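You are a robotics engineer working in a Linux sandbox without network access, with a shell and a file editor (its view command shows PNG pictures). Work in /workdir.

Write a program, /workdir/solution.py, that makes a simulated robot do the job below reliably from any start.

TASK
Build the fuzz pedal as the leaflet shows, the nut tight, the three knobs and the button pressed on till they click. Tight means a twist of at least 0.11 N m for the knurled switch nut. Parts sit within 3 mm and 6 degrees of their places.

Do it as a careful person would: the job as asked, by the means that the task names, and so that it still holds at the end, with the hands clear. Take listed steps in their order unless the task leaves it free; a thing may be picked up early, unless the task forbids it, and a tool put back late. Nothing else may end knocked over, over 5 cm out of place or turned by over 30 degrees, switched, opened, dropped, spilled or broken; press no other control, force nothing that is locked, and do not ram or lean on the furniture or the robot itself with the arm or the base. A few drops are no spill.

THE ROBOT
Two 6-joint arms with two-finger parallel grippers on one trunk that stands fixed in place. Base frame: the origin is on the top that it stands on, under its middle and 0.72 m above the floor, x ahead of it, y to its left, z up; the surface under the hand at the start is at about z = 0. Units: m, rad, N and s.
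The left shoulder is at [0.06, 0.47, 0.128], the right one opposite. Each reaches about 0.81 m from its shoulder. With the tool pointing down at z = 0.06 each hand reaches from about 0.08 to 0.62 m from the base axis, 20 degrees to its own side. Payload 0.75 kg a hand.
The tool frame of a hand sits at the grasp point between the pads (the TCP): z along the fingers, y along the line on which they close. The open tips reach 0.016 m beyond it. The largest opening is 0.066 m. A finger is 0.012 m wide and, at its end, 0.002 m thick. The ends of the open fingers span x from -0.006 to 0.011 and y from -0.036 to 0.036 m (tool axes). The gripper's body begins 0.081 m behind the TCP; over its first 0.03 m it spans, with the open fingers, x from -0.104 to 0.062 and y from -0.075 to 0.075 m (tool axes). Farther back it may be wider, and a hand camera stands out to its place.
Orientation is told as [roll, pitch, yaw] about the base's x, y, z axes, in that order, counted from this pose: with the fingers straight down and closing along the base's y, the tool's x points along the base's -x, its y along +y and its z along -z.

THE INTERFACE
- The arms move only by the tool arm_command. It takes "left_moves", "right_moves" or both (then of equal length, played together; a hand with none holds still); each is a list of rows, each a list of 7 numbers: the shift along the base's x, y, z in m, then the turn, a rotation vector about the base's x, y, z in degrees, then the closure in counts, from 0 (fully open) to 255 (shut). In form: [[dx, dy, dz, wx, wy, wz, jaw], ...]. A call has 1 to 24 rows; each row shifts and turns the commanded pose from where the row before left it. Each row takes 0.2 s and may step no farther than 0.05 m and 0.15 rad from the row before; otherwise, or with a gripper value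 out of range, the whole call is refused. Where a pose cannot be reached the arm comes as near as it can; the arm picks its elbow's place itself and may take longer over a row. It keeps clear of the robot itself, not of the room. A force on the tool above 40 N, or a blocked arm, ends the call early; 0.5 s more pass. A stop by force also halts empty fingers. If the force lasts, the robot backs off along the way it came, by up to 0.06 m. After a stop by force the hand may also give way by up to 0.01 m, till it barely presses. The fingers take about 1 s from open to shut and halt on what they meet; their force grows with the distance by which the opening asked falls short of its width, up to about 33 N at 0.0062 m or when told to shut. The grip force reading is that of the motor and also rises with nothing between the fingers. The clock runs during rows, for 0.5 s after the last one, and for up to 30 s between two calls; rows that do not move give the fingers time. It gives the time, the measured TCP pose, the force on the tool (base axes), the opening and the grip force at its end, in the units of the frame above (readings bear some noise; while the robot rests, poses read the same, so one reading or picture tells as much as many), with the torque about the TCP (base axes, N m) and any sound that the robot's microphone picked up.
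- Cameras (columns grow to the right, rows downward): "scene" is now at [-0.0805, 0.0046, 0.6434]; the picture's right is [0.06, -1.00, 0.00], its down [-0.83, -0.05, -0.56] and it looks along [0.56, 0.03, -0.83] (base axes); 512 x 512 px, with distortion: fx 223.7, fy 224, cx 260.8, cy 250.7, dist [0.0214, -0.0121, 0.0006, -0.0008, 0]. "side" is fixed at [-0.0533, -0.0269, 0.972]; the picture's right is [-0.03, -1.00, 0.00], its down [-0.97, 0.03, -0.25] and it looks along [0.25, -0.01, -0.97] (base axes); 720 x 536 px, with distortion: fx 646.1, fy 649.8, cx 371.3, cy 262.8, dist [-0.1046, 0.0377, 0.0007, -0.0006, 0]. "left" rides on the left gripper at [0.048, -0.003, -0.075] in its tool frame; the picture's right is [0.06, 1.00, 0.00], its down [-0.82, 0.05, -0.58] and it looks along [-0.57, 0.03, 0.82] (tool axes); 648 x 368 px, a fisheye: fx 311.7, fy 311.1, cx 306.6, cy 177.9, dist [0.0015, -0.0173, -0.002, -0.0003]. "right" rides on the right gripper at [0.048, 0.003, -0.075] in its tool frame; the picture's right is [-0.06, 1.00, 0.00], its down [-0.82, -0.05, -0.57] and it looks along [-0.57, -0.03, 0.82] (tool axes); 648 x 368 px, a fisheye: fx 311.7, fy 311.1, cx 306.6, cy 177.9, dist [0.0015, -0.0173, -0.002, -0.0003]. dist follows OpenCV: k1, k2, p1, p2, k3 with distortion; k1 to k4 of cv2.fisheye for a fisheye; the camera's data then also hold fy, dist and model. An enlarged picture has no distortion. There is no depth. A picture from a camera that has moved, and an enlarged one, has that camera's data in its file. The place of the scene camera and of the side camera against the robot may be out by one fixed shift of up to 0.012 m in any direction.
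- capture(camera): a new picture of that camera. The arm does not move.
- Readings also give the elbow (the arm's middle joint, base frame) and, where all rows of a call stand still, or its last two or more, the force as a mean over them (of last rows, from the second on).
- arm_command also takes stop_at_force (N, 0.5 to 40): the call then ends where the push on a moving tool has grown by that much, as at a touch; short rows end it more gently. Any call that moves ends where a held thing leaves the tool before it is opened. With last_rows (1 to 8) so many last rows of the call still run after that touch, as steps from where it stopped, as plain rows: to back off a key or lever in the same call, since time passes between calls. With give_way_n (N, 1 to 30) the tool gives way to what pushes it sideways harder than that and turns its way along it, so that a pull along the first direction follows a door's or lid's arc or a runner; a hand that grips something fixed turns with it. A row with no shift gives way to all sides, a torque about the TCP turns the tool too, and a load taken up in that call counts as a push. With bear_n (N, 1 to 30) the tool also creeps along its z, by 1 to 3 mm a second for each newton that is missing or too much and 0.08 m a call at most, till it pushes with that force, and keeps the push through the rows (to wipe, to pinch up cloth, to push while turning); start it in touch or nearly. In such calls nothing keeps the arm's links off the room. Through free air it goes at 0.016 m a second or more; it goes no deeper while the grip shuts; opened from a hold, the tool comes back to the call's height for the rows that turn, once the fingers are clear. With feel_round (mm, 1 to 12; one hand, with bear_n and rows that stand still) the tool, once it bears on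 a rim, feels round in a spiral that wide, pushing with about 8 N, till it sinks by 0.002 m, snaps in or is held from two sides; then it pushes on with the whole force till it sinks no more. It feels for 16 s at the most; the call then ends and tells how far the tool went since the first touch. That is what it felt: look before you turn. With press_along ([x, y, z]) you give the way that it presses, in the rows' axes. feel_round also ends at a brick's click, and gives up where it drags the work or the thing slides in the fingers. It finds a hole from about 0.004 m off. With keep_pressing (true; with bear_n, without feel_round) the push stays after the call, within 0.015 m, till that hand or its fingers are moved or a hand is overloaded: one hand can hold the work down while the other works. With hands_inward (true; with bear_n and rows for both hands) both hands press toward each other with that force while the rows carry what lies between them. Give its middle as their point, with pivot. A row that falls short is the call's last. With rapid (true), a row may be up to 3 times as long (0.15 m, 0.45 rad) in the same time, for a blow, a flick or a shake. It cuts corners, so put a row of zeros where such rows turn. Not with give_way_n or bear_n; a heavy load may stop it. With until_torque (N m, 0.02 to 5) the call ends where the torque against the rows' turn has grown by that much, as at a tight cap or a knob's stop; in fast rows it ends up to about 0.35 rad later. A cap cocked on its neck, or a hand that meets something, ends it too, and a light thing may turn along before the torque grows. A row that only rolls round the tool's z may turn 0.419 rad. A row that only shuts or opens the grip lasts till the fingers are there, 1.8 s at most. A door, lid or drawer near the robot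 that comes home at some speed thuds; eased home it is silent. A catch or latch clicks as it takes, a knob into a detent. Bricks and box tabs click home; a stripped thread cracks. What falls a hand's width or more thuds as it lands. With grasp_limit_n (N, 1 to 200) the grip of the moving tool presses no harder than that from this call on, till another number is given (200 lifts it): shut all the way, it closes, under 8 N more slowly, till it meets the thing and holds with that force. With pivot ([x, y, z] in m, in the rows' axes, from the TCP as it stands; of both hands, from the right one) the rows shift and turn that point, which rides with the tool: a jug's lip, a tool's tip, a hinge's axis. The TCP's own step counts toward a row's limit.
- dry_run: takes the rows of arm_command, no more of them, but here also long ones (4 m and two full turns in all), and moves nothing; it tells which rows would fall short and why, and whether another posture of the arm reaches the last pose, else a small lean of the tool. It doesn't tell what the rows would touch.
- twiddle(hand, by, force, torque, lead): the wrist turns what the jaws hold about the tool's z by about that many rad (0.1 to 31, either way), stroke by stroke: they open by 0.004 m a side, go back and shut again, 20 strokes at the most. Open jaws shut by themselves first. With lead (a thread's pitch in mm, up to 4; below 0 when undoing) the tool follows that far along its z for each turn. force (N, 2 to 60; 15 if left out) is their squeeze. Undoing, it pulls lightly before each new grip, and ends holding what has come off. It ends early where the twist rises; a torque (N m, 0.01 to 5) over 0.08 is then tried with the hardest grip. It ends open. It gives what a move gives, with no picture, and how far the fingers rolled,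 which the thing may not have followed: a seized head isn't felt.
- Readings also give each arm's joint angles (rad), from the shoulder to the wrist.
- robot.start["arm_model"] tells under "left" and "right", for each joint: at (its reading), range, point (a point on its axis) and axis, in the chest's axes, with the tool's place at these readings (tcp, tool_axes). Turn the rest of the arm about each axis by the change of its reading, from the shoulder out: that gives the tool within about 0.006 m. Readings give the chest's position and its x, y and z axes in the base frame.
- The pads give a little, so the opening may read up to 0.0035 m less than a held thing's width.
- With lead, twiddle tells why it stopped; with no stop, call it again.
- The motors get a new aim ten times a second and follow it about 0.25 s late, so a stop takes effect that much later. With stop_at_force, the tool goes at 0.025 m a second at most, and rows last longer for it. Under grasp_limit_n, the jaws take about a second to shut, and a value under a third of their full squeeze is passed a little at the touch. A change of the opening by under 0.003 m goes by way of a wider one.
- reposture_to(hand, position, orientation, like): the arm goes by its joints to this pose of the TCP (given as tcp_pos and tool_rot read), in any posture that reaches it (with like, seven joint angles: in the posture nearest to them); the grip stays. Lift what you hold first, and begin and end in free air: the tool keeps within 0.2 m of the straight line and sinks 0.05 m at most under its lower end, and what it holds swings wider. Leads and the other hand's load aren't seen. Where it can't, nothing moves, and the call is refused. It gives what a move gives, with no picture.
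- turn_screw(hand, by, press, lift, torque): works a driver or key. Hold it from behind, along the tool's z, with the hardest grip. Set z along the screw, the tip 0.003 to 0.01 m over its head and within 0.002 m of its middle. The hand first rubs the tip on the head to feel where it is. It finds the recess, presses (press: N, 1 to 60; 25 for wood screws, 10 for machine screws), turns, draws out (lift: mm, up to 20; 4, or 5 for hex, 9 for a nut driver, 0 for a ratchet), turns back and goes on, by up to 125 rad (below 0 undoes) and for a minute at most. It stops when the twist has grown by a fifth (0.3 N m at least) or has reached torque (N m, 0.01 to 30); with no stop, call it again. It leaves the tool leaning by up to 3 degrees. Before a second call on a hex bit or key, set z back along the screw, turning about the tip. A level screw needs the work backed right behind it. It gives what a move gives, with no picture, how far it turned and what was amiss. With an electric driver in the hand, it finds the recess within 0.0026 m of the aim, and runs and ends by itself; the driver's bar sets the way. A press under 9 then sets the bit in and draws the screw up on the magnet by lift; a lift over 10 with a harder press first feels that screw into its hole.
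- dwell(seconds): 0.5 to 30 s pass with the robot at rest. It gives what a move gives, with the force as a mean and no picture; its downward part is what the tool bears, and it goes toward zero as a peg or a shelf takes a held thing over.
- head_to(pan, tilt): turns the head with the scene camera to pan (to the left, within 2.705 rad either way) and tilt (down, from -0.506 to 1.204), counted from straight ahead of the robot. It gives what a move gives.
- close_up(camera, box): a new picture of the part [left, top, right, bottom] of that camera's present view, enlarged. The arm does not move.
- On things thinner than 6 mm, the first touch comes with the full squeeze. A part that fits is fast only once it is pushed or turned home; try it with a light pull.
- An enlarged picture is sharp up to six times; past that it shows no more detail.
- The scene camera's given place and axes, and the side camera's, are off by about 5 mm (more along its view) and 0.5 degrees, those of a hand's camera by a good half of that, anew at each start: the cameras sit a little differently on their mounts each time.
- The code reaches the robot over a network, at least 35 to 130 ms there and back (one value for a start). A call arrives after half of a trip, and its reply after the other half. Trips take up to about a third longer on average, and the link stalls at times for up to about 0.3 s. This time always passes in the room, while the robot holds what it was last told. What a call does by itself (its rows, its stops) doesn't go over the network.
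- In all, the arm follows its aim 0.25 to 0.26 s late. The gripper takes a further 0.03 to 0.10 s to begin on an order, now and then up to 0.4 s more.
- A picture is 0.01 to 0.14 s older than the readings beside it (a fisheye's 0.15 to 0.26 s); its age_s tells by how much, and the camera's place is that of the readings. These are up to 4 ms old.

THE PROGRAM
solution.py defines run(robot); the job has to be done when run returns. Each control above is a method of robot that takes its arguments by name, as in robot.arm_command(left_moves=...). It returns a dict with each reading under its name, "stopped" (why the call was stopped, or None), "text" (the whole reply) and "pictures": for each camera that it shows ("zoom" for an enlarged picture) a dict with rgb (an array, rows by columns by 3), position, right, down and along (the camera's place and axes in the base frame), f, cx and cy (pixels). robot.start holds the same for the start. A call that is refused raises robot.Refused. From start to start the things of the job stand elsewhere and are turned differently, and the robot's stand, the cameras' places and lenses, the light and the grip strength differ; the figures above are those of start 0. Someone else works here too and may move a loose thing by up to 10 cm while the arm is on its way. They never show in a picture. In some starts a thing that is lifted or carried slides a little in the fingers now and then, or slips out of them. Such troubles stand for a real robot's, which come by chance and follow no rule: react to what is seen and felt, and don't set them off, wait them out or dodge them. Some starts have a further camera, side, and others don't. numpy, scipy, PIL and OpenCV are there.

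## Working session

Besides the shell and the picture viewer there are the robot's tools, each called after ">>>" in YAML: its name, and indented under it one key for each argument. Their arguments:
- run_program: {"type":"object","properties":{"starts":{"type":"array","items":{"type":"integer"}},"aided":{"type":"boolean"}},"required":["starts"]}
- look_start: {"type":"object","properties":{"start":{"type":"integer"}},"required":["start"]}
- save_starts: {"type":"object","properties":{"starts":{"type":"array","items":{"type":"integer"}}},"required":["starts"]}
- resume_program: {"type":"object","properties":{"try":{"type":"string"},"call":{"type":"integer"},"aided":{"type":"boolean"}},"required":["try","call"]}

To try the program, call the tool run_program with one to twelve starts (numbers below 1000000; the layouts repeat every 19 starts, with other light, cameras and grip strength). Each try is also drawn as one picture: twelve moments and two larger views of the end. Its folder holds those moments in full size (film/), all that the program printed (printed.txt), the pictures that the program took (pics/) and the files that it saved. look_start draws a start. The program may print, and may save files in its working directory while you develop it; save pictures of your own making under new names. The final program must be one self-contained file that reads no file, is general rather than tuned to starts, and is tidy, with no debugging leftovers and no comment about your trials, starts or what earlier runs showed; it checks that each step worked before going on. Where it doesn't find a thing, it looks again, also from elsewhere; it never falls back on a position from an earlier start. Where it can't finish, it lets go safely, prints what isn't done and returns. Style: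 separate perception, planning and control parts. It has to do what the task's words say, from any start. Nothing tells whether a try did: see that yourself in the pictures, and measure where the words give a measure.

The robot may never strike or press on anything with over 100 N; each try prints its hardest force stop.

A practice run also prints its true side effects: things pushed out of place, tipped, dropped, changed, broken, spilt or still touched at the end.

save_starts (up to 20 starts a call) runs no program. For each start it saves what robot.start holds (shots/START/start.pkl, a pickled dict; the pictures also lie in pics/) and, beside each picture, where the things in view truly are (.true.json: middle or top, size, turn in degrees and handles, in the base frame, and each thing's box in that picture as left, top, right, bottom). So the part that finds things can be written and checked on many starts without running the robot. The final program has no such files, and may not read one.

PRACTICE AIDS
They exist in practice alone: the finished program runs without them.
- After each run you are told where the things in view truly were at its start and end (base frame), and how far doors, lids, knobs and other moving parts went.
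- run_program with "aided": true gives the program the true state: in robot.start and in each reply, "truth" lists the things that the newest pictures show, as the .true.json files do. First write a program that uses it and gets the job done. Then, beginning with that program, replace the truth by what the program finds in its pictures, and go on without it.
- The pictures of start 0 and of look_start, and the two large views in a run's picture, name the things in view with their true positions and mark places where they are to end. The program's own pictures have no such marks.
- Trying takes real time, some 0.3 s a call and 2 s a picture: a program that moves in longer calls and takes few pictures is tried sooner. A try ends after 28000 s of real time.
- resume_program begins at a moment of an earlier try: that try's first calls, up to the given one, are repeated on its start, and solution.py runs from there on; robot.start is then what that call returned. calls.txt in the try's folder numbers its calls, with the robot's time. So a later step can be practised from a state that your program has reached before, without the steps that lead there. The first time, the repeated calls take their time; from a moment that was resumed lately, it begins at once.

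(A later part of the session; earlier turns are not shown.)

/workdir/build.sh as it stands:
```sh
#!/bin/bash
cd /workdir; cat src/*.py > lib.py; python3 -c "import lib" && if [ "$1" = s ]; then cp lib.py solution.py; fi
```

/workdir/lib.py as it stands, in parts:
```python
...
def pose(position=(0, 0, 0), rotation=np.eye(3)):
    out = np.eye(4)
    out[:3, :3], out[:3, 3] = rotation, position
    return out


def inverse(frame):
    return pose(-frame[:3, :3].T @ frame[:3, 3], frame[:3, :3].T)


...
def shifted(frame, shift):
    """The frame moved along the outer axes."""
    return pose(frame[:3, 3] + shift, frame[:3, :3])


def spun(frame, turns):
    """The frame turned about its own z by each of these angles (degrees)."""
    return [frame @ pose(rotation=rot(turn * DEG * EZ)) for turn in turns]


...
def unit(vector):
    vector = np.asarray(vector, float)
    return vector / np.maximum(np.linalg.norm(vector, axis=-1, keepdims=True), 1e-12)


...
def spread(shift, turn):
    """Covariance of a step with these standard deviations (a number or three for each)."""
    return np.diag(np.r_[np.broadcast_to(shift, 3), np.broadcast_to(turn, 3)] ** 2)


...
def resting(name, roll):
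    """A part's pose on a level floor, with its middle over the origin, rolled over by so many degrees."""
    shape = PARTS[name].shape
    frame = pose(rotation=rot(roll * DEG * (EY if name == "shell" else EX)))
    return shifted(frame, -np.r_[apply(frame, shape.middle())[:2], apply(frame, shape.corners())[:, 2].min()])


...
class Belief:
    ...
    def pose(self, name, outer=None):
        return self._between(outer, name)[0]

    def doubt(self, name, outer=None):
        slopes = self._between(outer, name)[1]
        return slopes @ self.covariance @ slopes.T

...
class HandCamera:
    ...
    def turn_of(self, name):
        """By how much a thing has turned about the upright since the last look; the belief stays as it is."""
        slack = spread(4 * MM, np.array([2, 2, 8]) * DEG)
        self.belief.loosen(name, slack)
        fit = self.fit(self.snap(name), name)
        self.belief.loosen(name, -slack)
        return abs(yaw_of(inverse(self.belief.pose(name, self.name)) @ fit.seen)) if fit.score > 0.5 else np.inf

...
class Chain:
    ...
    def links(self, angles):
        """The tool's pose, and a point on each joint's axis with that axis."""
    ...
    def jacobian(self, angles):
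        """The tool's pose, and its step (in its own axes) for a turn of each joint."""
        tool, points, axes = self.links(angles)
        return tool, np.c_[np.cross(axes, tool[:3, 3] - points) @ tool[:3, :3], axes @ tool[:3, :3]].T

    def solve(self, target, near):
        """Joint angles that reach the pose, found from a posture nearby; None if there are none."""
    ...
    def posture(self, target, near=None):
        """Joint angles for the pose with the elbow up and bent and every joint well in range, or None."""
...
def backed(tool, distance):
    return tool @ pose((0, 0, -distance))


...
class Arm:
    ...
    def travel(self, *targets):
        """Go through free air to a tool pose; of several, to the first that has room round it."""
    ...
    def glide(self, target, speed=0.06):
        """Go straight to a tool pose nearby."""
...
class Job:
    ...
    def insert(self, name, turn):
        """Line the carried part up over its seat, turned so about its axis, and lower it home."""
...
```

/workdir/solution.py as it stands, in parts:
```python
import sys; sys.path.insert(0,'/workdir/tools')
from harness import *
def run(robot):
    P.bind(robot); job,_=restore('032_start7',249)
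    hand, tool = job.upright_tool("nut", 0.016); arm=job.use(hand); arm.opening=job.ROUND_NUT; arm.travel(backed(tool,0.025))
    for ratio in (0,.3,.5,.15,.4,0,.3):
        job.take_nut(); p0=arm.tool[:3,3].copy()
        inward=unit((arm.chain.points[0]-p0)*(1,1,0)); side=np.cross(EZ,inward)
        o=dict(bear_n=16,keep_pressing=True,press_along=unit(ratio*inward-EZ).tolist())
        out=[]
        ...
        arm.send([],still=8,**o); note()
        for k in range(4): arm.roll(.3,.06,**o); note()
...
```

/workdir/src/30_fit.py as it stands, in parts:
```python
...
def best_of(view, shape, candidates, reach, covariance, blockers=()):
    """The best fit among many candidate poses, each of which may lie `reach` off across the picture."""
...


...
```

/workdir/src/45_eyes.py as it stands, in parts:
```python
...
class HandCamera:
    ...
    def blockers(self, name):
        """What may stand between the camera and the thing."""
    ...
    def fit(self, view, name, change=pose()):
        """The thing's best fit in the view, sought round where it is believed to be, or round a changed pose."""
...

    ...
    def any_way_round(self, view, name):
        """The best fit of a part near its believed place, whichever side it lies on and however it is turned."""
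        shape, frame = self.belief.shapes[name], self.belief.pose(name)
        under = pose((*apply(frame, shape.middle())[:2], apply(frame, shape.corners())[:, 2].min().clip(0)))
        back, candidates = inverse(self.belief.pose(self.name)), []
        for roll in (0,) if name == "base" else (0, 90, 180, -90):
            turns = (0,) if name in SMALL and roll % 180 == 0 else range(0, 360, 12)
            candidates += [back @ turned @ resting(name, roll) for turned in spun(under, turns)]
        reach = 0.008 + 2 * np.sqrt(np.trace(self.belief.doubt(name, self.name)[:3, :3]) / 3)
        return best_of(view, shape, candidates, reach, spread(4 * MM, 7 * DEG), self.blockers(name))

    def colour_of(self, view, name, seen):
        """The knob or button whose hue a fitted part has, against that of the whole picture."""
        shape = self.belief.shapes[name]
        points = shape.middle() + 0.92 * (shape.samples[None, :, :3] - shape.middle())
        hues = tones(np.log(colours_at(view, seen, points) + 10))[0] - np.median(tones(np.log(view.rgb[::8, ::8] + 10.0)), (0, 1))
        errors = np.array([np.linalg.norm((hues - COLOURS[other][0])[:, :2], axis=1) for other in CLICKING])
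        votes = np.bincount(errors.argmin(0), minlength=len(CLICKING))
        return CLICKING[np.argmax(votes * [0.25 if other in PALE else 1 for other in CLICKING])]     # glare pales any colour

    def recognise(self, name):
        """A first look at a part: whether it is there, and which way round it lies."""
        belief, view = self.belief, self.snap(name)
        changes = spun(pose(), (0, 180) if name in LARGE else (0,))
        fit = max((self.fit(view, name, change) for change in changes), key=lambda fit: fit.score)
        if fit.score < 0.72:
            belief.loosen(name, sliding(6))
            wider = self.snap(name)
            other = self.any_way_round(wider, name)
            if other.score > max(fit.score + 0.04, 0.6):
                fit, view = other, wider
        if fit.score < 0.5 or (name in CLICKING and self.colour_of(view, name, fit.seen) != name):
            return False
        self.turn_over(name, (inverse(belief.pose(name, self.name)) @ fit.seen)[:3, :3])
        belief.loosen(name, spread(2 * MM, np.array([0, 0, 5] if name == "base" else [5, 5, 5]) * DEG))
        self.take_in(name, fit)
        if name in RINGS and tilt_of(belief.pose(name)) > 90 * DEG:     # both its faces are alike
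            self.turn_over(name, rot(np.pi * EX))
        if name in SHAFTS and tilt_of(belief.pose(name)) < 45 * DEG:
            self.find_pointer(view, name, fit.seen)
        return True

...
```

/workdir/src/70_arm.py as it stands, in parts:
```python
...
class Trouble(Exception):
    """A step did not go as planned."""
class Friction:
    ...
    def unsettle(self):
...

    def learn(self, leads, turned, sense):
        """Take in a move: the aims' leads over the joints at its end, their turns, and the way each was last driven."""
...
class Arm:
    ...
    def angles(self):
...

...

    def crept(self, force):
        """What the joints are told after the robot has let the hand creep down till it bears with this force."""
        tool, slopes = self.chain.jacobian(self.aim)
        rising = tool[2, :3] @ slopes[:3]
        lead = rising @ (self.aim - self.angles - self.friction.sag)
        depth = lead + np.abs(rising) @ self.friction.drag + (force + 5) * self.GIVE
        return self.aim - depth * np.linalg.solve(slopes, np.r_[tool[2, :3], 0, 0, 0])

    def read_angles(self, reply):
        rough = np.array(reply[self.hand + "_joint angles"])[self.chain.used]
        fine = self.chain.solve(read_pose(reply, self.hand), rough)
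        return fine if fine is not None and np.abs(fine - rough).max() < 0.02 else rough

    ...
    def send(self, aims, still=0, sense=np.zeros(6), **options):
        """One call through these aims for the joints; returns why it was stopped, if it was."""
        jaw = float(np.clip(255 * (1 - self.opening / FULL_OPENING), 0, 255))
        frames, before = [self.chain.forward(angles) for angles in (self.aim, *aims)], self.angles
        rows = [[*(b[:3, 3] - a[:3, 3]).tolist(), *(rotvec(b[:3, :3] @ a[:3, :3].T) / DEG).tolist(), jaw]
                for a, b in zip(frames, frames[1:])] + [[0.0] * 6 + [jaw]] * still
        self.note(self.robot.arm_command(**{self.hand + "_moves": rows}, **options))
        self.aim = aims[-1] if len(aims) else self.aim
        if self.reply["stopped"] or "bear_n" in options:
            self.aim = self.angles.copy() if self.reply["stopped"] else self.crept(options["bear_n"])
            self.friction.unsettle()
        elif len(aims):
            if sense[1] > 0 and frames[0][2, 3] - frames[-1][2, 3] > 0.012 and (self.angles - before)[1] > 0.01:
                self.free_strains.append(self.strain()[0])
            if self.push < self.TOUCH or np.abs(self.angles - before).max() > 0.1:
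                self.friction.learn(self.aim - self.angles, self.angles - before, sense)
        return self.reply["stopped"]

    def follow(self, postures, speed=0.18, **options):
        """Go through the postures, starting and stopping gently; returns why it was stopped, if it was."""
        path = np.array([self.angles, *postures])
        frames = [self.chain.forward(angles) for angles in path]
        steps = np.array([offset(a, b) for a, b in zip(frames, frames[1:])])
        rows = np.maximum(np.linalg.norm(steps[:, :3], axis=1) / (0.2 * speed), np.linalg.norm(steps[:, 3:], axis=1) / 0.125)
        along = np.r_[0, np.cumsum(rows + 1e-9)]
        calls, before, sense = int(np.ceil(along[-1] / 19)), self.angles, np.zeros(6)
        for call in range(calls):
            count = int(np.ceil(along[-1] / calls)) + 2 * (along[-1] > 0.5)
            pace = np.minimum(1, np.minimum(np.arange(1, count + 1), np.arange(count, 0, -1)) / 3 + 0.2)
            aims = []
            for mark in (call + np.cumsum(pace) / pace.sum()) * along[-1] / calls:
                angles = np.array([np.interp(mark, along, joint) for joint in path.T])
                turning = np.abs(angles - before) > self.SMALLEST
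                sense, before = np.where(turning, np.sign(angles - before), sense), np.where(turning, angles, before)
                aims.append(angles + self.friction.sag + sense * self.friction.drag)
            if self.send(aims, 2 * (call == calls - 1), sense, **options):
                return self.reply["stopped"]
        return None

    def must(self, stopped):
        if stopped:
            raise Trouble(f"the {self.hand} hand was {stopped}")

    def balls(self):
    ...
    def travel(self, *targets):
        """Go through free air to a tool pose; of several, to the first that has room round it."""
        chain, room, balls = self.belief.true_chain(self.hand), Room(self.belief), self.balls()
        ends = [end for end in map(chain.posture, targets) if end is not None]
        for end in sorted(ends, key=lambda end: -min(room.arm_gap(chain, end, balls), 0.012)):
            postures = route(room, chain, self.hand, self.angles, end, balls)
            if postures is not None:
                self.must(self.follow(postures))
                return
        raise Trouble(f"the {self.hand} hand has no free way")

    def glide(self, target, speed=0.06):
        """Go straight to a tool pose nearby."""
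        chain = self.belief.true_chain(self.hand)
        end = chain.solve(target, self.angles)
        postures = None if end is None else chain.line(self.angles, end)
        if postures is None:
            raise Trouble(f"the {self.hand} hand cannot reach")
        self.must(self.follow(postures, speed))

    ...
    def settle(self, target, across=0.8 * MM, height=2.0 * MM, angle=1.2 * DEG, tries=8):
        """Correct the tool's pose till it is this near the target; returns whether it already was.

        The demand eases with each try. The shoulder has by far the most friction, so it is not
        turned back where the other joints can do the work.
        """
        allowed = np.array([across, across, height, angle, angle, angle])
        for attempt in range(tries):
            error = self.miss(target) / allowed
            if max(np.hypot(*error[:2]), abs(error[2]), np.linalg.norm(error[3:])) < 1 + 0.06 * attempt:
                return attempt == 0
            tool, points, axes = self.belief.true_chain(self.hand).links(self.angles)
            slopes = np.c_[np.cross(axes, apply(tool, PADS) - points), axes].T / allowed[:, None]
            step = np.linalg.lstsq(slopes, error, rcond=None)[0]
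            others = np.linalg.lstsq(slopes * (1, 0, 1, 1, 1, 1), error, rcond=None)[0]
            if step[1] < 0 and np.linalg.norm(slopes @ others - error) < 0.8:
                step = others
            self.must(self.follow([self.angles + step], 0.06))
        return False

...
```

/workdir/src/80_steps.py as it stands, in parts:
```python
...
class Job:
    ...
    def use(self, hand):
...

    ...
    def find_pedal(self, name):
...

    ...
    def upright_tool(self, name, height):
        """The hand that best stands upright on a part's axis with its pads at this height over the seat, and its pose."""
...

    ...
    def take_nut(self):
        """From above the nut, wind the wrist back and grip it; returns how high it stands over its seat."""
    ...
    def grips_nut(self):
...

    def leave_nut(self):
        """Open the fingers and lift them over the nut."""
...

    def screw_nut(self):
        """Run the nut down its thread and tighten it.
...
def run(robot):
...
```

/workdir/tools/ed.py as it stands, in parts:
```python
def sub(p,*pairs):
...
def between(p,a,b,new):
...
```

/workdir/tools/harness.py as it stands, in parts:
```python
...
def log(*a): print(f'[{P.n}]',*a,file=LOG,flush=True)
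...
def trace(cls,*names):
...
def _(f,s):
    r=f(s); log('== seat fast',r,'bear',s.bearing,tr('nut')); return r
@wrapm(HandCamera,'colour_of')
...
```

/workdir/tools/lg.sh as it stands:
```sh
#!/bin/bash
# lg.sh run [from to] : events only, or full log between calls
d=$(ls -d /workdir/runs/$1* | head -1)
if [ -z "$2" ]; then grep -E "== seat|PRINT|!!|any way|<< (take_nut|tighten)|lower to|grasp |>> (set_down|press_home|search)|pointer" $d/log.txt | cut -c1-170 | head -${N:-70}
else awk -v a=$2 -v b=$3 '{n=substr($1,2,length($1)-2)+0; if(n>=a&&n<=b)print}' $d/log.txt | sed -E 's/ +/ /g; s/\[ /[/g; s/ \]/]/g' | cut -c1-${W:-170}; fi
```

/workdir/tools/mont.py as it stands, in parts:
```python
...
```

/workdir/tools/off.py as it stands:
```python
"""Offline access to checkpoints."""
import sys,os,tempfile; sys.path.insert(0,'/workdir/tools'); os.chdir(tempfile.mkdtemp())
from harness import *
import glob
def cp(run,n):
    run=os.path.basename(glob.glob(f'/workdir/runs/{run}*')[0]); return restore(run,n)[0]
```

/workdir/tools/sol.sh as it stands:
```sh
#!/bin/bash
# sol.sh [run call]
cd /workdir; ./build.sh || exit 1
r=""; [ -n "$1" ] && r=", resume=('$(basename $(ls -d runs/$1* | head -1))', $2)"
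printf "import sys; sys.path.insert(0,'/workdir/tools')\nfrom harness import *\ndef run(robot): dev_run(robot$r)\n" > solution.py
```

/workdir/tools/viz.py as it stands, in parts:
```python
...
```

```bash
cd /workdir; cat src/30_fit.py; W=170 tools/lg.sh 033_start15 81 140 | grep -aE "fit|grasp|any|trouble|step" | cut -c1-170
```

```text
# ======================================================================================
# Perception: fitting a model's edges to a picture
# ======================================================================================

class View:
    """An enlarged (pinhole) picture with its brightness and colour gradients at several scales."""

    CHANNELS = np.array([[0.33, 0.45, 0.22], [0.9, -0.9, 0.0], [0.35, 0.35, -0.7]], np.float32)

    def __init__(self, picture):
        self.rgb = picture["rgb"]
        self.f, self.centre = float(picture["f"]), np.array([picture["cx"], picture["cy"]], float)
        self.size = np.array(self.rgb.shape[1::-1])
        self.frame = camera_frame(picture)
        self._levels = {}

    def project(self, points):
        return self.centre + self.f * points[:, :2] / np.maximum(points[:, 2:], 1e-4)

    def ray(self, pixels):
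        pixels = np.atleast_2d(pixels)
        return np.c_[(pixels - self.centre) / self.f, np.ones(len(pixels))]

    def level(self, level):
        """Gradients along x and y and the local brightness of the picture halved `level` times."""
        if level not in self._levels:
            image = cv2.transform(self.rgb.astype(np.float32), self.CHANNELS)
            for _ in range(level):
                image = cv2.pyrDown(image)
            image = cv2.GaussianBlur(image, (0, 0), 0.7)
            slopes = [cv2.Sobel(image, cv2.CV_32F, dx, 1 - dx, scale=0.125) for dx in (1, 0)]
            self._levels[level] = (*slopes, cv2.GaussianBlur(image[..., 0], (0, 0), 2.0) + 12)
        return self._levels[level]

    def oriented(self, level):
        """Edge strength for each of eight directions of the edge's normal, slightly widened."""
        if ("oriented", level) not in self._levels:
            gx, gy, light = self.level(level)
            xx, yy, xy = (gx * gx).sum(2), (gy * gy).sum(2), (gx * gy).sum(2)
            maps = []
            for angle in np.arange(8) * np.pi / 8:
                cos, sin = np.float32(np.cos(angle)), np.float32(np.sin(angle))
                across = cos * cos * xx + 2 * cos * sin * xy + sin * sin * yy
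                power = np.maximum(across - 3 * (xx + yy - across), 0) / light ** 2
                strength = power / (power + np.float32(0.045 ** 2))
                maps.append(cv2.GaussianBlur(strength, (0, 0), 0.8) - 0.6 * cv2.blur(strength, (9, 9)))
            self._levels["oriented", level] = maps
        return self._levels["oriented", level]


def camera_frame(picture):
    left, _, right = np.linalg.svd(np.array([picture["right"], picture["down"], picture["along"]], float).T)
    return pose(picture["position"], left @ right)


def visible_edges(view, shape, seen, blockers):
    """Pixels, normals, weights and pose derivatives of the edges in sight.

    `seen` is the part's pose in the camera frame; `blockers` lists (shape, pose in the camera
    frame, margin) of whatever may stand in front of it.
    """
    eye = inverse(seen)[:3, 3]
    points, tangents, weights = shape.edges(eye)
    in_camera = apply(seen, points)
    pixels = view.project(in_camera)
    keep = (weights > 0) & (in_camera[:, 2] > 0.02) & np.all((pixels > 4) & (pixels < view.size - 5), 1)
    keep[keep] = ~shape.hides(points[keep], eye, -0.12 * MM)
    for other, frame, margin in blockers:
        back = inverse(frame)
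        keep[keep] = ~other.hides(apply(back, in_camera[keep]), back[:3, 3], margin)
    points, in_camera, pixels = points[keep], in_camera[keep], pixels[keep]
    along = (view.project(in_camera + 1e-4 * tangents[keep] @ seen[:3, :3].T) - pixels) * in_camera[:, 2:] / view.f / 1e-4
    normals = unit(np.c_[-along[:, 1], along[:, 0]])
    depth = in_camera[:, 2:]
    by_shift = view.f / depth * np.c_[normals, -(normals * in_camera[:, :2]).sum(1) / depth[:, 0]] @ seen[:3, :3]
    weights = weights[keep] * np.clip(np.linalg.norm(along, axis=1), 0, 1)
    return pixels, normals, weights, np.c_[by_shift, np.cross(points, by_shift)]


def edge_peaks(view, level, pixels, normals, reach):
    """Offsets (in full-size pixels) and strengths of the edges found along each normal."""
    scale = 2 ** level
    steps = np.arange(-reach - 1, reach + 2, dtype=np.float32)
    tangents = np.c_[normals[:, 1], -normals[:, 0]]
    grid = (pixels[:, None, None] / scale + steps[None, :, None, None] * normals[:, None, None]
            + np.array([-2.0, 0, 2.0])[None, None, :, None] * tangents[:, None, None])
    grid = grid.reshape(len(pixels), -1, 2).astype(np.float32)
    gx, gy, light = (cv2.remap(image, grid, None, cv2.INTER_LINEAR, borderMode=cv2.BORDER_REPLICATE)
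                     .reshape(len(pixels), len(steps), 3, -1).mean(2) for image in view.level(level))
    nx, ny = normals[:, 0, None, None], normals[:, 1, None, None]
    across, along = ((gx * nx + gy * ny) ** 2).sum(2), ((gx * ny - gy * nx) ** 2).sum(2)
    size = np.sqrt(across)
    before, here, after = size[:, :-2], size[:, 1:-1], size[:, 2:]
    around = np.minimum(np.roll(size, 3, 1), np.roll(size, -3, 1))[:, 1:-1]
    power = np.maximum((here - 0.7 * np.minimum(around, here)) ** 2 - 4 * along[:, 1:-1], 0)
    strength = ((here >= before) & (here > after)) * np.sqrt(power) / light[:, 1:-1, 0]
    offsets = steps[1:-1] + np.clip(0.5 * (before - after) / np.minimum(before - 2 * here + after, -1e-6), -0.5, 0.5)
    return offsets * scale, strength


@dataclass
class Fit:
    seen: np.ndarray            # the part's pose in the camera frame
    information: np.ndarray     # what the picture alone says about a step of that pose
    score: float                # share of the expected edges that were found
    support: float              # weight of the edges found


def match_edges(offsets, strength, predicted, width):
    """Where each sample's edge most likely lies, how sure that is, and how well it is met."""
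    near = np.exp(-0.5 * ((offsets - predicted[:, None]) / width) ** 2)
    power = strength ** 2
    votes = near * power / (power + 0.08 ** 2)
    total = votes.sum(1) + 1e-9
    return (votes * offsets).sum(1) / total, total / (total + 0.1), (near * power / (power + 0.03 ** 2)).max(1)


def refine(view, shape, seen, prior, covariance, blockers=(), levels=(2, 1, 0, 0)):
    """Pull the pose onto the picture's edges, from coarse to fine, held near the prior pose."""
    stiffness = np.linalg.inv(covariance)
    fit = Fit(seen, np.zeros((6, 6)), 0.0, 0.0)
    for level in levels:
        pixels, normals, weights, slopes = visible_edges(view, shape, fit.seen, blockers)
        if len(pixels) < 12:
            return Fit(fit.seen, np.zeros((6, 6)), 0.0, 0.0)
        offsets, strength = edge_peaks(view, level, pixels, normals, 7)
        error, step = offset(prior, fit.seen), np.zeros(6)
        noise = np.hypot(0.5 * 2 ** level, 0.06 * MM * view.f / np.linalg.norm(fit.seen[:3, 3]))
        worth = weights * min(1.0, 40 / weights.sum()) / noise ** 2
        for width in np.array([2.6, 2.6, 1.9, 1.9, 1.4, 1.4, 1.1, 1.1]) * 2 ** level:
            target, sure, _ = match_edges(offsets, strength, slopes @ step, width)
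            information = slopes.T @ (slopes * (sure * worth)[:, None])
            step = np.linalg.solve(information + stiffness, slopes.T @ (sure * worth * target) - stiffness @ error)
        found = match_edges(offsets, strength, slopes @ step, 1.3 * 2 ** level)[2] @ weights
        fit = Fit(nudged(fit.seen, step), information, found / weights.sum(), found)
    return fit


def slide(view, shape, seen, radius, level, blockers=()):
    """The best shift of the model across the picture within `radius` pixels: (score, shifted pose)."""
    pixels, normals, weights, _ = visible_edges(view, shape, seen, blockers)
    if len(pixels) < 12:
        return -1.0, seen
    every = max(1, len(pixels) // 140)
    pixels, normals, weights = pixels[::every], normals[::every], weights[::every]
    scale = 2 ** level
    reach = int(np.ceil(radius / scale))
    maps = view.oriented(level)
    height, width = maps[0].shape
    bins = np.round(np.arctan2(normals[:, 1], normals[:, 0]) / (np.pi / 8)).astype(int) % 8
    total = np.zeros((2 * reach + 1, 2 * reach + 1), np.float32)
    for (u, v), direction, weight in zip(np.round(pixels / scale).astype(int) - reach, bins, weights.astype(np.float32)):
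        u0, v0, u1, v1 = max(u, 0), max(v, 0), min(u + 2 * reach + 1, width), min(v + 2 * reach + 1, height)
        total[v0 - v:v1 - v, u0 - u:u1 - u] += weight * maps[direction][v0:v1, u0:u1]
    row, column = np.unravel_index(np.argmax(total), total.shape)
    middle = pixels.mean(0)
    old, new = unit(view.ray([middle, middle + scale * np.array([column - reach, row - reach])]))
    return total[row, column] / (weights.sum() + 3), pose(rotation=rot(np.cross(old, new))) @ seen


def guesses(view, shape, prior, covariance, blockers, level):
    """Poses round the prior that differ in the model's size and turn, spaced to suit the level."""
    _, normals, weights, slopes = visible_edges(view, shape, prior, blockers)
    if len(weights) < 12:
        return [prior]
    root = np.linalg.cholesky(covariance)
    scale = np.sqrt(weights / weights.sum())[:, None]
    moves = scale * slopes @ root
    moves -= scale * normals @ np.linalg.lstsq(scale * normals, moves, rcond=None)[0]
    _, sizes, ways = np.linalg.svd(moves, full_matrices=False)
    spacing = 1.5 * 2 ** level
    while np.prod(2 * (counts := np.floor(2.5 * sizes / spacing + 0.3).astype(int)) + 1) > 80:
        spacing *= 1.15
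    steps = [np.array(index) * spacing / np.maximum(sizes, 1e-6)
             for index in itertools.product(*(range(-n, n + 1) for n in counts))]
    return [nudged(prior, root @ ways.T @ step) for step in steps if step @ step < 12]


def level_for(shape, per_metre):
    """How often a picture may be halved for a search while the part stays recognisable."""
    return int(np.clip(np.log2(np.ptp(shape.corners(), axis=0).max() * per_metre / 45), 0, 2))


def locate(view, shape, priors, covariance, blockers=(), keep=3):
    """Search the picture round each prior pose and return the fit that explains it best."""
    middle = shape.middle()
    per_metre = view.f / max(np.linalg.norm(apply(priors[0], middle)), 0.03)
    to_middle = carried_over(pose(middle))[:3]
    across = priors[0][:3, :3] @ to_middle
    across -= np.outer(unit(apply(priors[0], middle)), unit(apply(priors[0], middle)) @ across)
    radius = 3 * np.sqrt(np.linalg.eigvalsh(across @ covariance @ across.T)[-1]) * per_metre + 8
    level = level_for(shape, per_metre)
    tried = [(*slide(view, shape, guess, radius, level, blockers), prior)
             for prior in priors for guess in guesses(view, shape, prior, covariance, blockers, level)]
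    tried.sort(key=lambda entry: -entry[0])
    levels = (*range(level, 0, -1), 0, 0)
    stiffness = np.linalg.inv(covariance)
    fits = []
    for _, start, prior in tried[:keep]:
        fit = refine(view, shape, start, prior, covariance, blockers, (level, *levels))
        error = offset(prior, fit.seen)
        fits.append((fit.support / (fit.support / max(fit.score, 1e-6) + 8) - 0.002 * error @ stiffness @ error, fit))
    return max(fits, key=lambda entry: entry[0])[1]


def best_of(view, shape, candidates, reach, covariance, blockers=()):
    """The best fit among many candidate poses, each of which may lie `reach` off across the picture."""
    per_metre = view.f / np.linalg.norm(candidates[0][:3, 3])
    slid = [slide(view, shape, seen, reach * per_metre, level_for(shape, per_metre), blockers) for seen in candidates]
    slid.sort(key=lambda entry: -entry[0])
    return max((locate(view, shape, [seen], covariance, blockers, keep=2) for _, seen in slid[:6]), key=lambda fit: fit.score)


def colours_at(view, seen, points):
    """The picture's colours at points of a part's frame, given as an array of rows by columns by 3."""
    pixels = view.project(apply(seen, points.reshape(-1, 3))).reshape(*points.shape[:2], 2).astype(np.float32)
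    return cv2.remap(view.rgb.astype(np.float32), pixels, None, cv2.INTER_LINEAR, borderMode=cv2.BORDER_REPLICATE)


def pointer_turn(view, seen):
    """By how much a knob's pointer is turned from the y of the fitted pose, and how clearly it shows."""
    turns, radii = np.arange(180) * 2 * DEG, np.linspace(2.5, 6, 8) * MM
    points = np.dstack([-np.outer(radii, np.sin(turns)), np.outer(radii, np.cos(turns)), np.full((8, 180), 16.1 * MM)])
    light = np.log(colours_at(view, seen, points) + 10)
    beside = np.roll(light, 15, 1), np.roll(light, -15, 1)
    stripe = np.median(np.minimum(*(np.linalg.norm(light - side, axis=2) for side in beside)), 0)
    stripe = np.convolve(np.tile(stripe, 3), np.ones(7) / 7, "same")[180:360]
    near = np.abs(wrap(turns - turns[np.argmax(stripe)])) < 25 * DEG
    return np.angle((stripe[near] ** 2 * np.exp(1j * turns[near])).sum()), stripe.max() - stripe[~near].max()


[81] fit battery 0.79 105 chi 0 f1300 innov [-0.2 0. -0. -0.7 0.1 -0.] sd [1. 1.1 1.1 1.5 1.5 1.5] 0.2s
[81] == step board t=128
[81] grasp board ('right', 'cost 8.4 open 24 z in part', array([0. , 0.17, -0.98]), 'cam side', array([-1. , -0.2])) 0.7s
[83] fit board 0.29 89 chi 12 f996 innov [5.6 0.5 9.5 0.9 0.3 -9.9] sd [5.5 5.7 4. 8. 8. 4.1] 0.4s
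[83] fit board 0.23 69 chi 1669 f996 innov [-11. -6.7 5.7 -3.3 -0.7 -167.6] sd [5.5 5.7 4. 8. 8. 4.1] 0.3s
[84] any way board 0.75 tilt 167 3.5s
[84] grasp board None 0.1s
[84] !! trouble Trouble('the circuit board cannot be taken as it seems to lie')
[96] == step board t=146
[96] grasp board ('right', 'cost 8.0 open 24 z in part', array([0. , 0.17, -0.98]), 'cam side', array([-1. , -0.2])) 0.5s
[98] fit board 0.32 98 chi 8 f944 innov [1.2 1.8 3.7 2.8 6.3 -10.] sd [5.3 5.5 4. 8. 8. 4.1] 0.3s
[98] fit board 0.23 70 chi 1886 f944 innov [-10.9 0. 12.1 4.3 -7.7 178.4] sd [5.3 5.5 4. 8. 8. 4.1] 0.3s
[99] any way board 0.77 tilt 163 3.1s
[99] grasp board None 0.2s
[99] !! trouble Trouble('the circuit board cannot be taken as it seems to lie')
[111] == step board t=170
[111] grasp board ('right', 'cost 8.1 open 24 z in part', array([0. , 0.17, -0.98]), 'cam side', array([-1. , -0.2])) 0.6s
[113] fit board 0.34 101 chi 13 f973 innov [1.4 1.3 9.7 1.5 3.8 -10.2] sd [5.2 5.4 4. 8. 8. 4.1] 0.3s
[113] fit board 0.21 59 chi 1722 f973 innov [-13.9 -5.7 3.4 -8.2 -0.9 -170.1] sd [5.2 5.4 4. 8. 8. 4.1] 0.3s
[114] any way board 0.73 tilt 166 2.8s
[114] grasp board None 0.2s
[114] !! trouble Trouble('the circuit board cannot be taken as it seems to lie')
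[126] == step board t=195
[126] grasp board ('right', 'cost 4.4 open 30 z in part', array([0. , 0.17, -0.98]), 'cam side', array([-0.3, -1.])) 0.3s
[128] fit board 0.76 220 chi 11 f973 innov [4.1 -1.8 12.9 0.8 0.6 -0.6] sd [5.7 4.7 4. 8. 8. 4.1] 0.6s
[128] fit board 0.28 82 chi 1920 f973 innov [-11.9 -5.6 12.1 0.9 -1.6 179.6] sd [5.7 4.7 4. 8. 8. 4.1] 0.6s
[128] grasp board ('right', 'cost 3.7 open 62 z in part', array([0. , 0.34, -0.94]), 'cam side', array([-0.3, -1.])) 0.3s
[130] fit board 0.77 224 chi 0 f1294 innov [0.2 -0. -0.2 0.2 -0. -0.1] sd [1.5 1.9 1. 0.4 0.4 0.4] 0.1s
[134] fit board 0.77 222 chi 0 f945 innov [-0.4 0.5 -0.2 0.1 0.1 -0.] sd [0.9 1.6 1. 1.5 1.5 1.5] 0.3s
[137] == step board t=225
[138] fit board 0.77 234 chi 0 f987 innov [-0.1 0.6 0.2 0.3 -0. 0.1] sd [1.2 1.3 1.2 3.4 3.4 3.4] 0.7s
[140] fit base 0.83 116 chi 2 f749 innov [-0.6 -0.8 0.6 0.5 -0.1 -0.] sd [2.4 2. 1.1 0.4 0.5 1.1] 0.2s
```

```bash
cd /workdir; python3 tools/mont.py /workdir/v/m.jpg 4 0.5 $(ls runs/033_start15/ov/{083,084,098,099,113,114,128,129,132,134,210,211,212}*.jpg 2>/dev/null | head -12); W=170 tools/lg.sh 033_start15 207 236 | grep -aE "fit|grasp|any|trouble|step" | cut -c1-170;  W=170 tools/lg.sh 033_start14 290 322 | cut -c1-150 | head -30
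```

```text
[207] fit shell 0.92 102 chi 0 f720 innov [-0.1 -0.2 -0. -0. 0.2 0.] sd [0.7 0.6 0.7 1.5 1.5 1.5] 0.2s
[207] == step washer t=315
[207] grasp washer ('right', 'cost 0.5 open 35 z in part', array([0., 0., -1.]), 'cam side', array([-0.7, -0.7])) 1.0s
[211] fit washer 0.08 11 chi 29 f1403 innov [-9.5 24. 12.5 4.5 -1.5 -0.4] sd [5.5 4.7 4.1 8. 8. 4.1] 0.5s
[212] any way washer 0.09 tilt 97 3.7s
[212] !! trouble Trouble('the washer is not where it was seen')
[224] == step washer t=338
[224] grasp washer ('right', 'cost 1.3 open 35 z in part', array([-0.33, 0.09, -0.94]), 'cam side', array([1. , -0.3])) 2.5s
[227] fit washer 0.92 142 chi 29 f1511 innov [1.9 -3.8 -5.5 -24.7 33.7 0.] sd [4.4 4.4 5.2 8. 8. 4.] 0.3s
[227] grasp washer ('right', 'cost 5.0 open 35 z in part', array([0.09, 0.33, -0.94]), 'cam side', array([-0.4, -0.9])) 8.0s
[229] fit washer 0.90 133 chi 1 f1660 innov [1.1 -0.2 -0.4 -0.2 -0.1 -0.] sd [1.5 1.6 1.7 0.6 0.6 7.4] 0.2s
[232] fit washer 0.86 121 chi 0 f1750 innov [0.6 0. -0.3 -0. -0. -0.] sd [1. 1.2 1.2 1.5 1.5 7.5] 0.2s
[235] == step washer t=374
[236] fit washer 0.86 100 chi 0 f1752 innov [-0.5 -0.3 -0.3 -0.4 -0.4 -0.] sd [1.2 1.2 1.2 3.4 3.4 8.2] 0.3s
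[290] t=376 r 3 [-0.7 0.5 -0.3] p [228.5 15.6 59.4] F [2.7, 11.1, 0.5] Tz -0.07 w 19.6 33.2 
[290] lined up washer True [-0. -0.4 13.7 0. 0.1 -0.3] true [-136.3 36.1 -17. 0. 0. -179.] tilt 0
[291] t=376 r 2 [1.6 1. 2.] p [228.4 15.6 59.4] F [-0.4, -0.5, -2.1] Tz 0.05 w 19.6 32.8 
[292] t=377 r 1 [0. 0. 0.] p [228.5 15.6 59.6] F [0.0, -2.0, -2.4] Tz 0.03 w 26.5 0.1 
[293] t=379 r 7 [-13.1 -7.8 49.6] p [216.9 7.1 101.2] F [1.1, 2.5, -6.9] Tz 0.1 w 26.5 0.0 
[294] fit shell 0.94 121 chi 0 f691 innov [0. 0.3 -0.3 0. 0.2 0.1] sd [1.8 1.6 1. 0.2 0.3 1.1] 0.2s
[295] fit switch 0.91 17 chi 2 f1583 innov [-0. 0.3 -1.1 0.3 0. -0.] sd [1.3 0.5 0.5 0.2 0.2 1.9] 0.0s
[296] fit washer 0.88 129 chi 1 f1528 innov [0.7 0.6 0.9 -2.4 -0.5 -0.] sd [1.5 1.3 4.1 4.3 4.4 13.9] 0.1s
[296] == seat washer clicked False [0.7 0.1 0.2 -0. 0. -15.2] true [-136.3 36.1 -17. 0. 0. -179.] tilt 0 True
[296] == step nut t=379
[296] >> pick nut
[296] grasp nut ('right', 'cost 1.1 open 35 z in part', array([0.15, -0.09, -0.98]), 'cam side', array([-0.9, 0.5])) 1.3s
[297] t=388 r 20 [-7. -112.4 -7.5] p [207.8 -101.7 104.5] F [3.3, 10.6, -2.6] Tz 0.08 w 34.9 0.0 
[298] t=392 r 22 [80.5 -104.7 -17.7] p [285.7 -210.3 90.8] F [-6.4, -8.7, 0.5] Tz -0.09 w 34.9 0.0 
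[298] >> recognise nut
[299] fit nut 0.75 125 chi 0 f1292 innov [-2.9 1.2 -0.7 -1. 0.6 -0.] sd [5.9 5.1 4.1 8. 8. 4.1] 0.3s
[299] << recognise True
[299] grasp nut ('right', 'cost 1.5 open 35 z in part', array([0. , 0.17, -0.98]), 'cam side', array([-0., -1.])) 1.4s
[299] !! trouble Trouble('the right hand has no free way')
[299] PRINT the right hand has no free way
[299] >> recover
[300] t=397 r 2 [-1.4 -0.6 2.2] p [286.6 -209.7 91.4] F [0.5, 0.8, -3.1] Tz -0.02 w 34.9 0.1 
[301] t=398 r 1 [0. 0. 0.] p [286.9 -209.8 91.6] F [-0.1, -0.7, -2.9] Tz 0.0 w 42.6 0.1 
[302] t=401 r 9 [-0.4 -1.1 55.4] p [286.3 -210.9 142.3] F [-0.1, -0.3, -8.2] Tz 0.09 w 42.6 0.0 
[303] t=404 r 11 [-13.6 -231.4 57.] p [272.7 -438.1 204.6] F [0.1, 1.8, -7.4] Tz -0.03 w 42.6 0.1 
[311] survey base [61 -21 0] battery [-139 -148 3] board [-149 48 10] shell [70 -207 -4] washer [85 134 18] nut [0 -4 -1] red [0 -2 0] cream [3 -11 -2
[311] == step nut t=404
[311] >> pick nut
[311] grasp nut ('right', 'cost 1.6 open 35 z in part', array([0.15, -0.09, -0.98]), 'cam side', array([-0.9, 0.5])) 2.1s
[312] t=412 r 12 [15.9 234.7 -149.6] p [285.6 -210. 58.9] F [-6.6, -8.3, 0.3] Tz -0.06 w 34.7 0.0 
```

View /workdir/v/m.jpg

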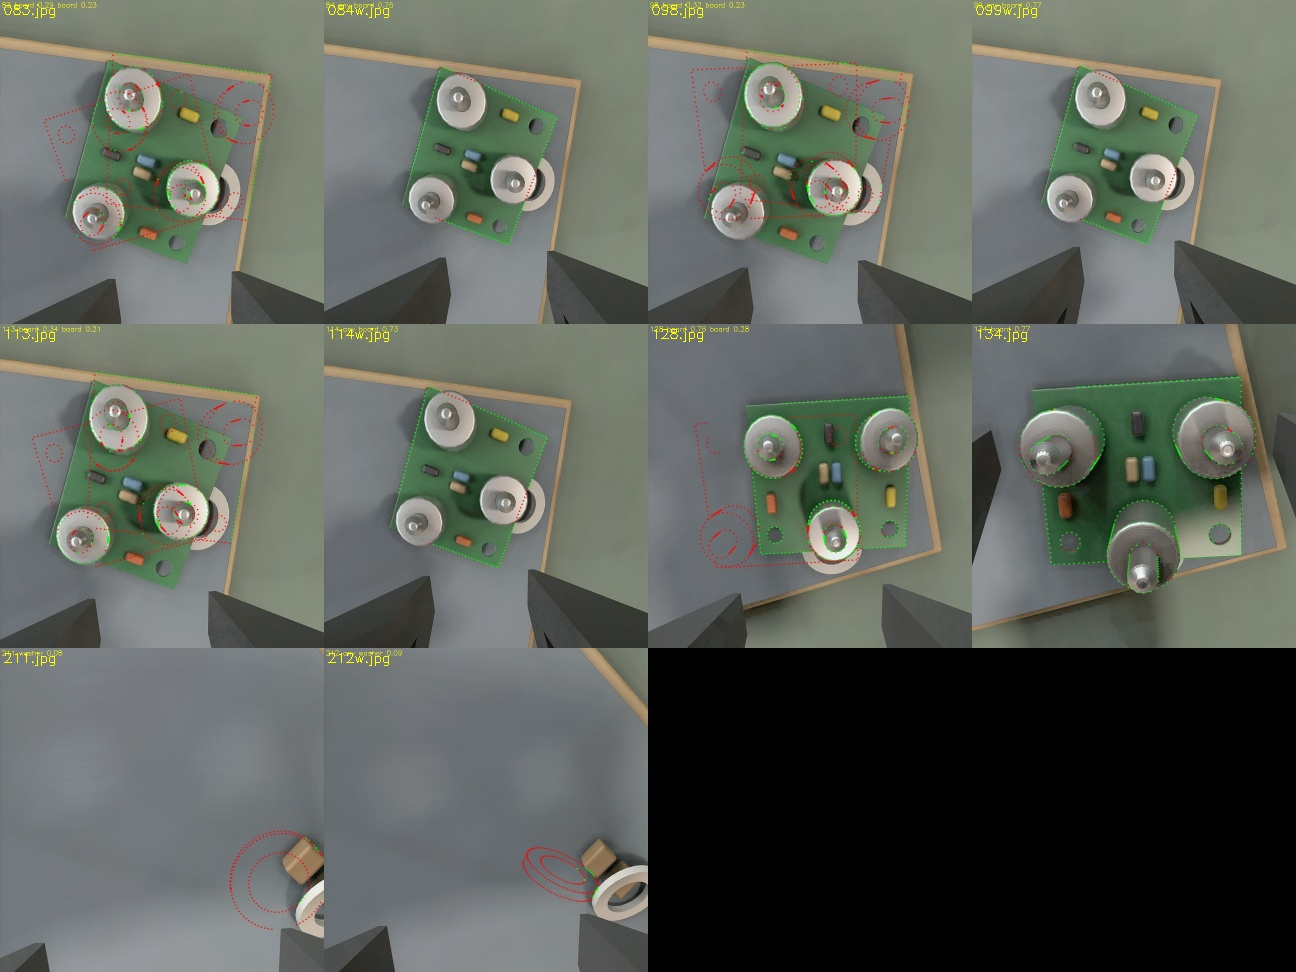

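```bash
cd /workdir; cat tools/ed.py; cat > /tmp/e.py <<'E'
import sys; sys.path.insert(0,'/workdir/tools')
from ed import *
sub('src/30_fit.py','''    support: float              # weight of the edges found
''','''    support: float              # weight of the edges found

    @property
    def merit(self):
        """The edges found less most of those missed; unlike the score, it does not favour a part's plainer side."""
        return self.support * (1.8 - 0.8 / max(self.score, 1e-6))
''')
sub('src/30_fit.py','''def best_of(view, shape, candidates, reach, covariance, blockers=()):''','''def best_of(view, shape, candidates, reach, covariance, blockers=(), keep=6):''')
sub('src/30_fit.py','''for _, seen in slid[:6])''','''for _, seen in slid[:keep])''')
between('src/45_eyes.py','''        back, candidates = inverse(self.belief.pose(self.name)), []''','''    def colour_of''','''        back, fits = inverse(self.belief.pose(self.name)), []
        reach = 0.008 + 2 * np.sqrt(np.trace(self.belief.doubt(name, self.name)[:3, :3]) / 3)
        for roll in (0,) if name == "base" else (0, 90, 180, -90):
            turns = (0,) if name in SMALL and roll % 180 == 0 else range(0, 360, 12)
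            candidates = [back @ turned @ resting(name, roll) for turned in spun(under, turns)]
            fits.append(best_of(view, shape, candidates, reach, spread(4 * MM, 7 * DEG), self.blockers(name), 2 if roll else 5))
        return max(fits, key=lambda fit: fit.merit)

''')
sub('src/45_eyes.py','''if other.score > max(fit.score + 0.04, 0.6):''','''if other.score > 0.6 and other.merit > fit.merit + 5:''')
between('src/70_arm.py','''    def crept(self, force):''','''    def read_angles''','''    def square_push(self):
        """The way to drive the hand so that the soft joints push straight down rather than outward."""
        tool, points, axes = self.chain.links(self.angles)
        swings = np.cross(axes, tool[:3, 3] - points)[:3]
        return unit(-swings[:, 2] @ swings)

    def crept(self, force, way):
        """What the joints are told after the robot has let the hand creep this way till it bears with this force."""
        tool, slopes = self.chain.jacobian(self.aim)
        rising = tool[2, :3] @ slopes[:3]
        lead = rising @ (self.aim - self.angles - self.friction.sag)
        depth = lead + np.abs(rising) @ self.friction.drag + (force + 5) * self.GIVE
        return self.aim - depth / way[2] * np.linalg.solve(slopes, np.r_[way @ tool[:3, :3], 0, 0, 0])

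''')
between('src/70_arm.py','''        self.aim = aims[-1] if len(aims) else self.aim''','''        elif len(aims):''','''        self.aim = aims[-1] if len(aims) else self.aim
        stopped = self.reply["stopped"] or ("out of reach" if "out of reach" in self.reply["text"] else None)
        if stopped or "bear_n" in options:
            self.aim = self.angles.copy() if stopped else self.crept(options["bear_n"], options.get("press_along", -EZ))
            self.friction.unsettle()
''')
sub('src/70_arm.py','''                self.friction.learn(self.aim - self.angles, self.angles - before, sense)
        return self.reply["stopped"]''','''                self.friction.learn(self.aim - self.angles, self.angles - before, sense)
        return stopped''')
sub('src/70_arm.py','''            if self.send(aims, 2 * (call == calls - 1), sense, **options):
                return self.reply["stopped"]
        return None

    def must(self, stopped):
        if stopped:
            raise Trouble(f"the {self.hand} hand was {stopped}")
''','''            stopped = self.send(aims, 2 * (call == calls - 1), sense)
            if stopped:
                raise Trouble(f"the {self.hand} hand was {stopped}")
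''')
sub('src/70_arm.py','''    def follow(self, postures, speed=0.18, **options):
        """Go through the postures, starting and stopping gently; returns why it was stopped, if it was."""''','''    def follow(self, postures, speed=0.18):
        """Go through the postures, starting and stopping gently."""''')
sub('src/70_arm.py','self.must(self.follow(postures))','self.follow(postures)')
sub('src/70_arm.py','self.must(self.follow(postures, speed))','self.follow(postures, speed)')
sub('src/70_arm.py','self.must(self.follow([self.angles + step], 0.06))','self.follow([self.angles + step], 0.06)')
E
python3 /tmp/e.py; grep -n "must\b" src/*; tools/sol.sh; cd tools; cat > /tmp/t.py <<'E'
import sys; sys.path.insert(0,'/workdir/tools')
from off import *
job=cp('033_start7',256)
for h,p in(('left',(.218,.055,.05)),('left',(.22,.02,.05)),('left',(.2,.15,.05)),('left',(.26,-.04,.05)),('right',(.2,-.1,.05))):
    a=job.arms[h]; job.belief.angles[h]=a.chain.posture(pose(p,DOWN)); w=a.square_push(); print(h,p,w,np.hypot(*w[:2])/-w[2])
E
python3 /tmp/t.py
```

```text
def sub(p,*pairs):
    p='/workdir/'+p; s=open(p).read()
    for a,b in pairs:
        assert a in s,(p,a[:60]); s=s.replace(a,b)
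    open(p,'w').write(s)
def between(p,a,b,new):
    p='/workdir/'+p; s=open(p).read(); i=s.index(a); j=s.index(b,i) if b else len(s); open(p,'w').write(s[:i]+new+s[j:])
src/70_arm.py:147:    def must(self, stopped):
src/70_arm.py:164:                self.must(self.follow(postures))
src/70_arm.py:175:        self.must(self.follow(postures, speed))
src/70_arm.py:207:            self.must(self.follow([self.angles + step], 0.06))Traceback (most recent call last):
  File "/tmp/e.py", line 3, in <module>
    sub('src/30_fit.py','''    support: float              # weight of the edges found
    ~~~^^^^^^^^^^^^^^^^^^^^^^^^^^^^^^^^^^^^^^^^^^^^^^^^^^^^^^^^^^^^^^^^^^^^^^^^^^^^^^^
    ''','''    support: float              # weight of the edges found
    ^^^^^^^^^^^^^^^^^^^^^^^^^^^^^^^^^^^^^^^^^^^^^^^^^^^^^^^^^^^^^^^^^^
    ...<4 lines>...
            return self.support * (1.8 - 0.8 / max(self.score, 1e-6))
            ^^^^^^^^^^^^^^^^^^^^^^^^^^^^^^^^^^^^^^^^^^^^^^^^^^^^^^^^^
    ''')
    ^^^^
  File "/workdir/tools/ed.py", line 3, in sub
    for a,b in pairs:
        ^^^
ValueError: too many values to unpack (expected 2)
Traceback (most recent call last):
  File "/tmp/t.py", line 5, in <module>
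    a=job.arms[h]; job.belief.angles[h]=a.chain.posture(pose(p,DOWN)); w=a.square_push(); print(h,p,w,np.hypot(*w[:2])/-w[2])
                                                                         ^^^^^^^^^^^^^
AttributeError: 'Arm' object has no attribute 'square_push'
```

```bash
cd /workdir; python3 - <<'E'
s=open('tools/ed.py').read().replace("    for a,b in pairs:","    if isinstance(pairs[0],str): pairs=[pairs]\n    for a,b in pairs:"); open('tools/ed.py','w').write(s)
E
python3 /tmp/e.py; cat > /tmp/e2.py <<'E'
import sys; sys.path.insert(0,'/workdir/tools')
from ed import *
between('src/80_steps.py','''    def screw_nut(self):''','''def run(robot):''','''    def screw_nut(self):
        """Run the nut down its thread and tighten it.

        Rubbing can pass for the twist of a tight nut, and the gap under it is too fine to go by
        alone, so the strokes go on till three signs have come together: a nut that holds fast,
        a gap that is shut, or more turns given than the gap had room for.
        """
        hand, tool = self.upright_tool("nut", 0.016)
        arm, expected, given = self.use(hand), np.inf, 0.0
        arm.opening = self.ROUND_NUT
        arm.travel(backed(tool, 0.025))
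        for _ in range(18):
            gap = self.take_nut()
            way = min(gap, expected)
            if way > 1.0 * MM:
                arm.roll(min(5.4, 2 * np.pi * (way - 0.3 * MM) / self.PITCH), bear_n=3)
            else:
                fast, angle = self.tighten()
                given += self.PITCH * angle / (2 * np.pi)
                self.tight_signs += int(fast) + int(gap < -0.2 * MM or given > 2 * MM + max(gap, 0))
            expected = gap - 0.6 * self.PITCH
            self.leave_nut()
            if self.tight_signs >= 3:
                self.done.add("nut")
                arm.glide(shifted(arm.tool, 0.03 * EZ))
                self.find_pedal("nut")
                return
        raise Trouble("the nut does not run down")

    def tighten(self):
        """One stroke in short steps, bearing down so that the pedal stays put.

        Returns whether the nut held fast, and the angle of the stroke. Where it holds fast, the
        twist rises till the pedal turns along or the pads roll off the nut.
        """
        arm, step = self.arm, 0.3
        bearing = {"bear_n": self.bearing, "keep_pressing": True, "press_along": arm.square_push().tolist()}
        arm.send([], still=8, **bearing)
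        twists, fast = [0.0], False
        while not fast and len(twists) < 15:
            before = arm.tool
            stopped = arm.roll(step, 0.06, **bearing)
            twists.append(arm.torque[2])
            walked = len(twists) > 2 and np.hypot(*(arm.tool - before)[:2, 3]) > 2 * MM
            if stopped or walked or not self.grips_nut():
                fast = max(twists[-2:]) > 0.23
                break
            lasting = np.mean(twists[-2:])
            fast = lasting > 0.3
            if not fast and lasting > 0.18 and arm.camera.turn_of("shell") > 8 * DEG:
                fast, self.bearing = lasting > 0.23, min(self.bearing + 4, 28)
                break
        if self.grips_nut():
            arm.send([], still=3, bear_n=2, press_along=bearing["press_along"])
        return fast, step * (len(twists) - 1)


''')
E
python3 /tmp/e2.py; grep -n "must\b" src/*; tools/sol.sh; python3 /tmp/t.py
```

```text
left (0.218, 0.055, 0.05) [-0.15  0.39 -0.91] 0.45758026879754177
left (0.22, 0.02, 0.05) [-0.13  0.35 -0.93] 0.40446135613451967
left (0.2, 0.15, 0.05) [-0.22  0.5  -0.84] 0.6440807472985649
left (0.26, -0.04, 0.05) [-0.11  0.27 -0.96] 0.30139905125477684
right (0.2, -0.1, 0.05) [-0.17 -0.45 -0.88] 0.5449940937374063
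```

```bash
cd /workdir; python3 - <<'E'
import sys; sys.path.insert(0,'/workdir/tools')
from ed import *
sub('src/70_arm.py','return unit(-swings[:, 2] @ swings)','return unit(-swings[:, 2] * (1, 2, 1) @ swings)       # the shoulder gives twice as much as the elbow')
sub('tools/harness.py',"log('== seat fast',r,","log('== seat fast',bool(r[0]),round(r[1],1),")
E
tools/sol.sh; python3 /tmp/t.py
```

```text
left (0.218, 0.055, 0.05) [-0.11  0.3  -0.95] 0.338548990374067
left (0.22, 0.02, 0.05) [-0.1   0.27 -0.96] 0.3013429465433075
left (0.2, 0.15, 0.05) [-0.17  0.39 -0.9 ] 0.47620540785328697
left (0.26, -0.04, 0.05) [-0.08  0.21 -0.97] 0.23190228235745688
right (0.2, -0.1, 0.05) [-0.13 -0.35 -0.93] 0.40164080459438023
```

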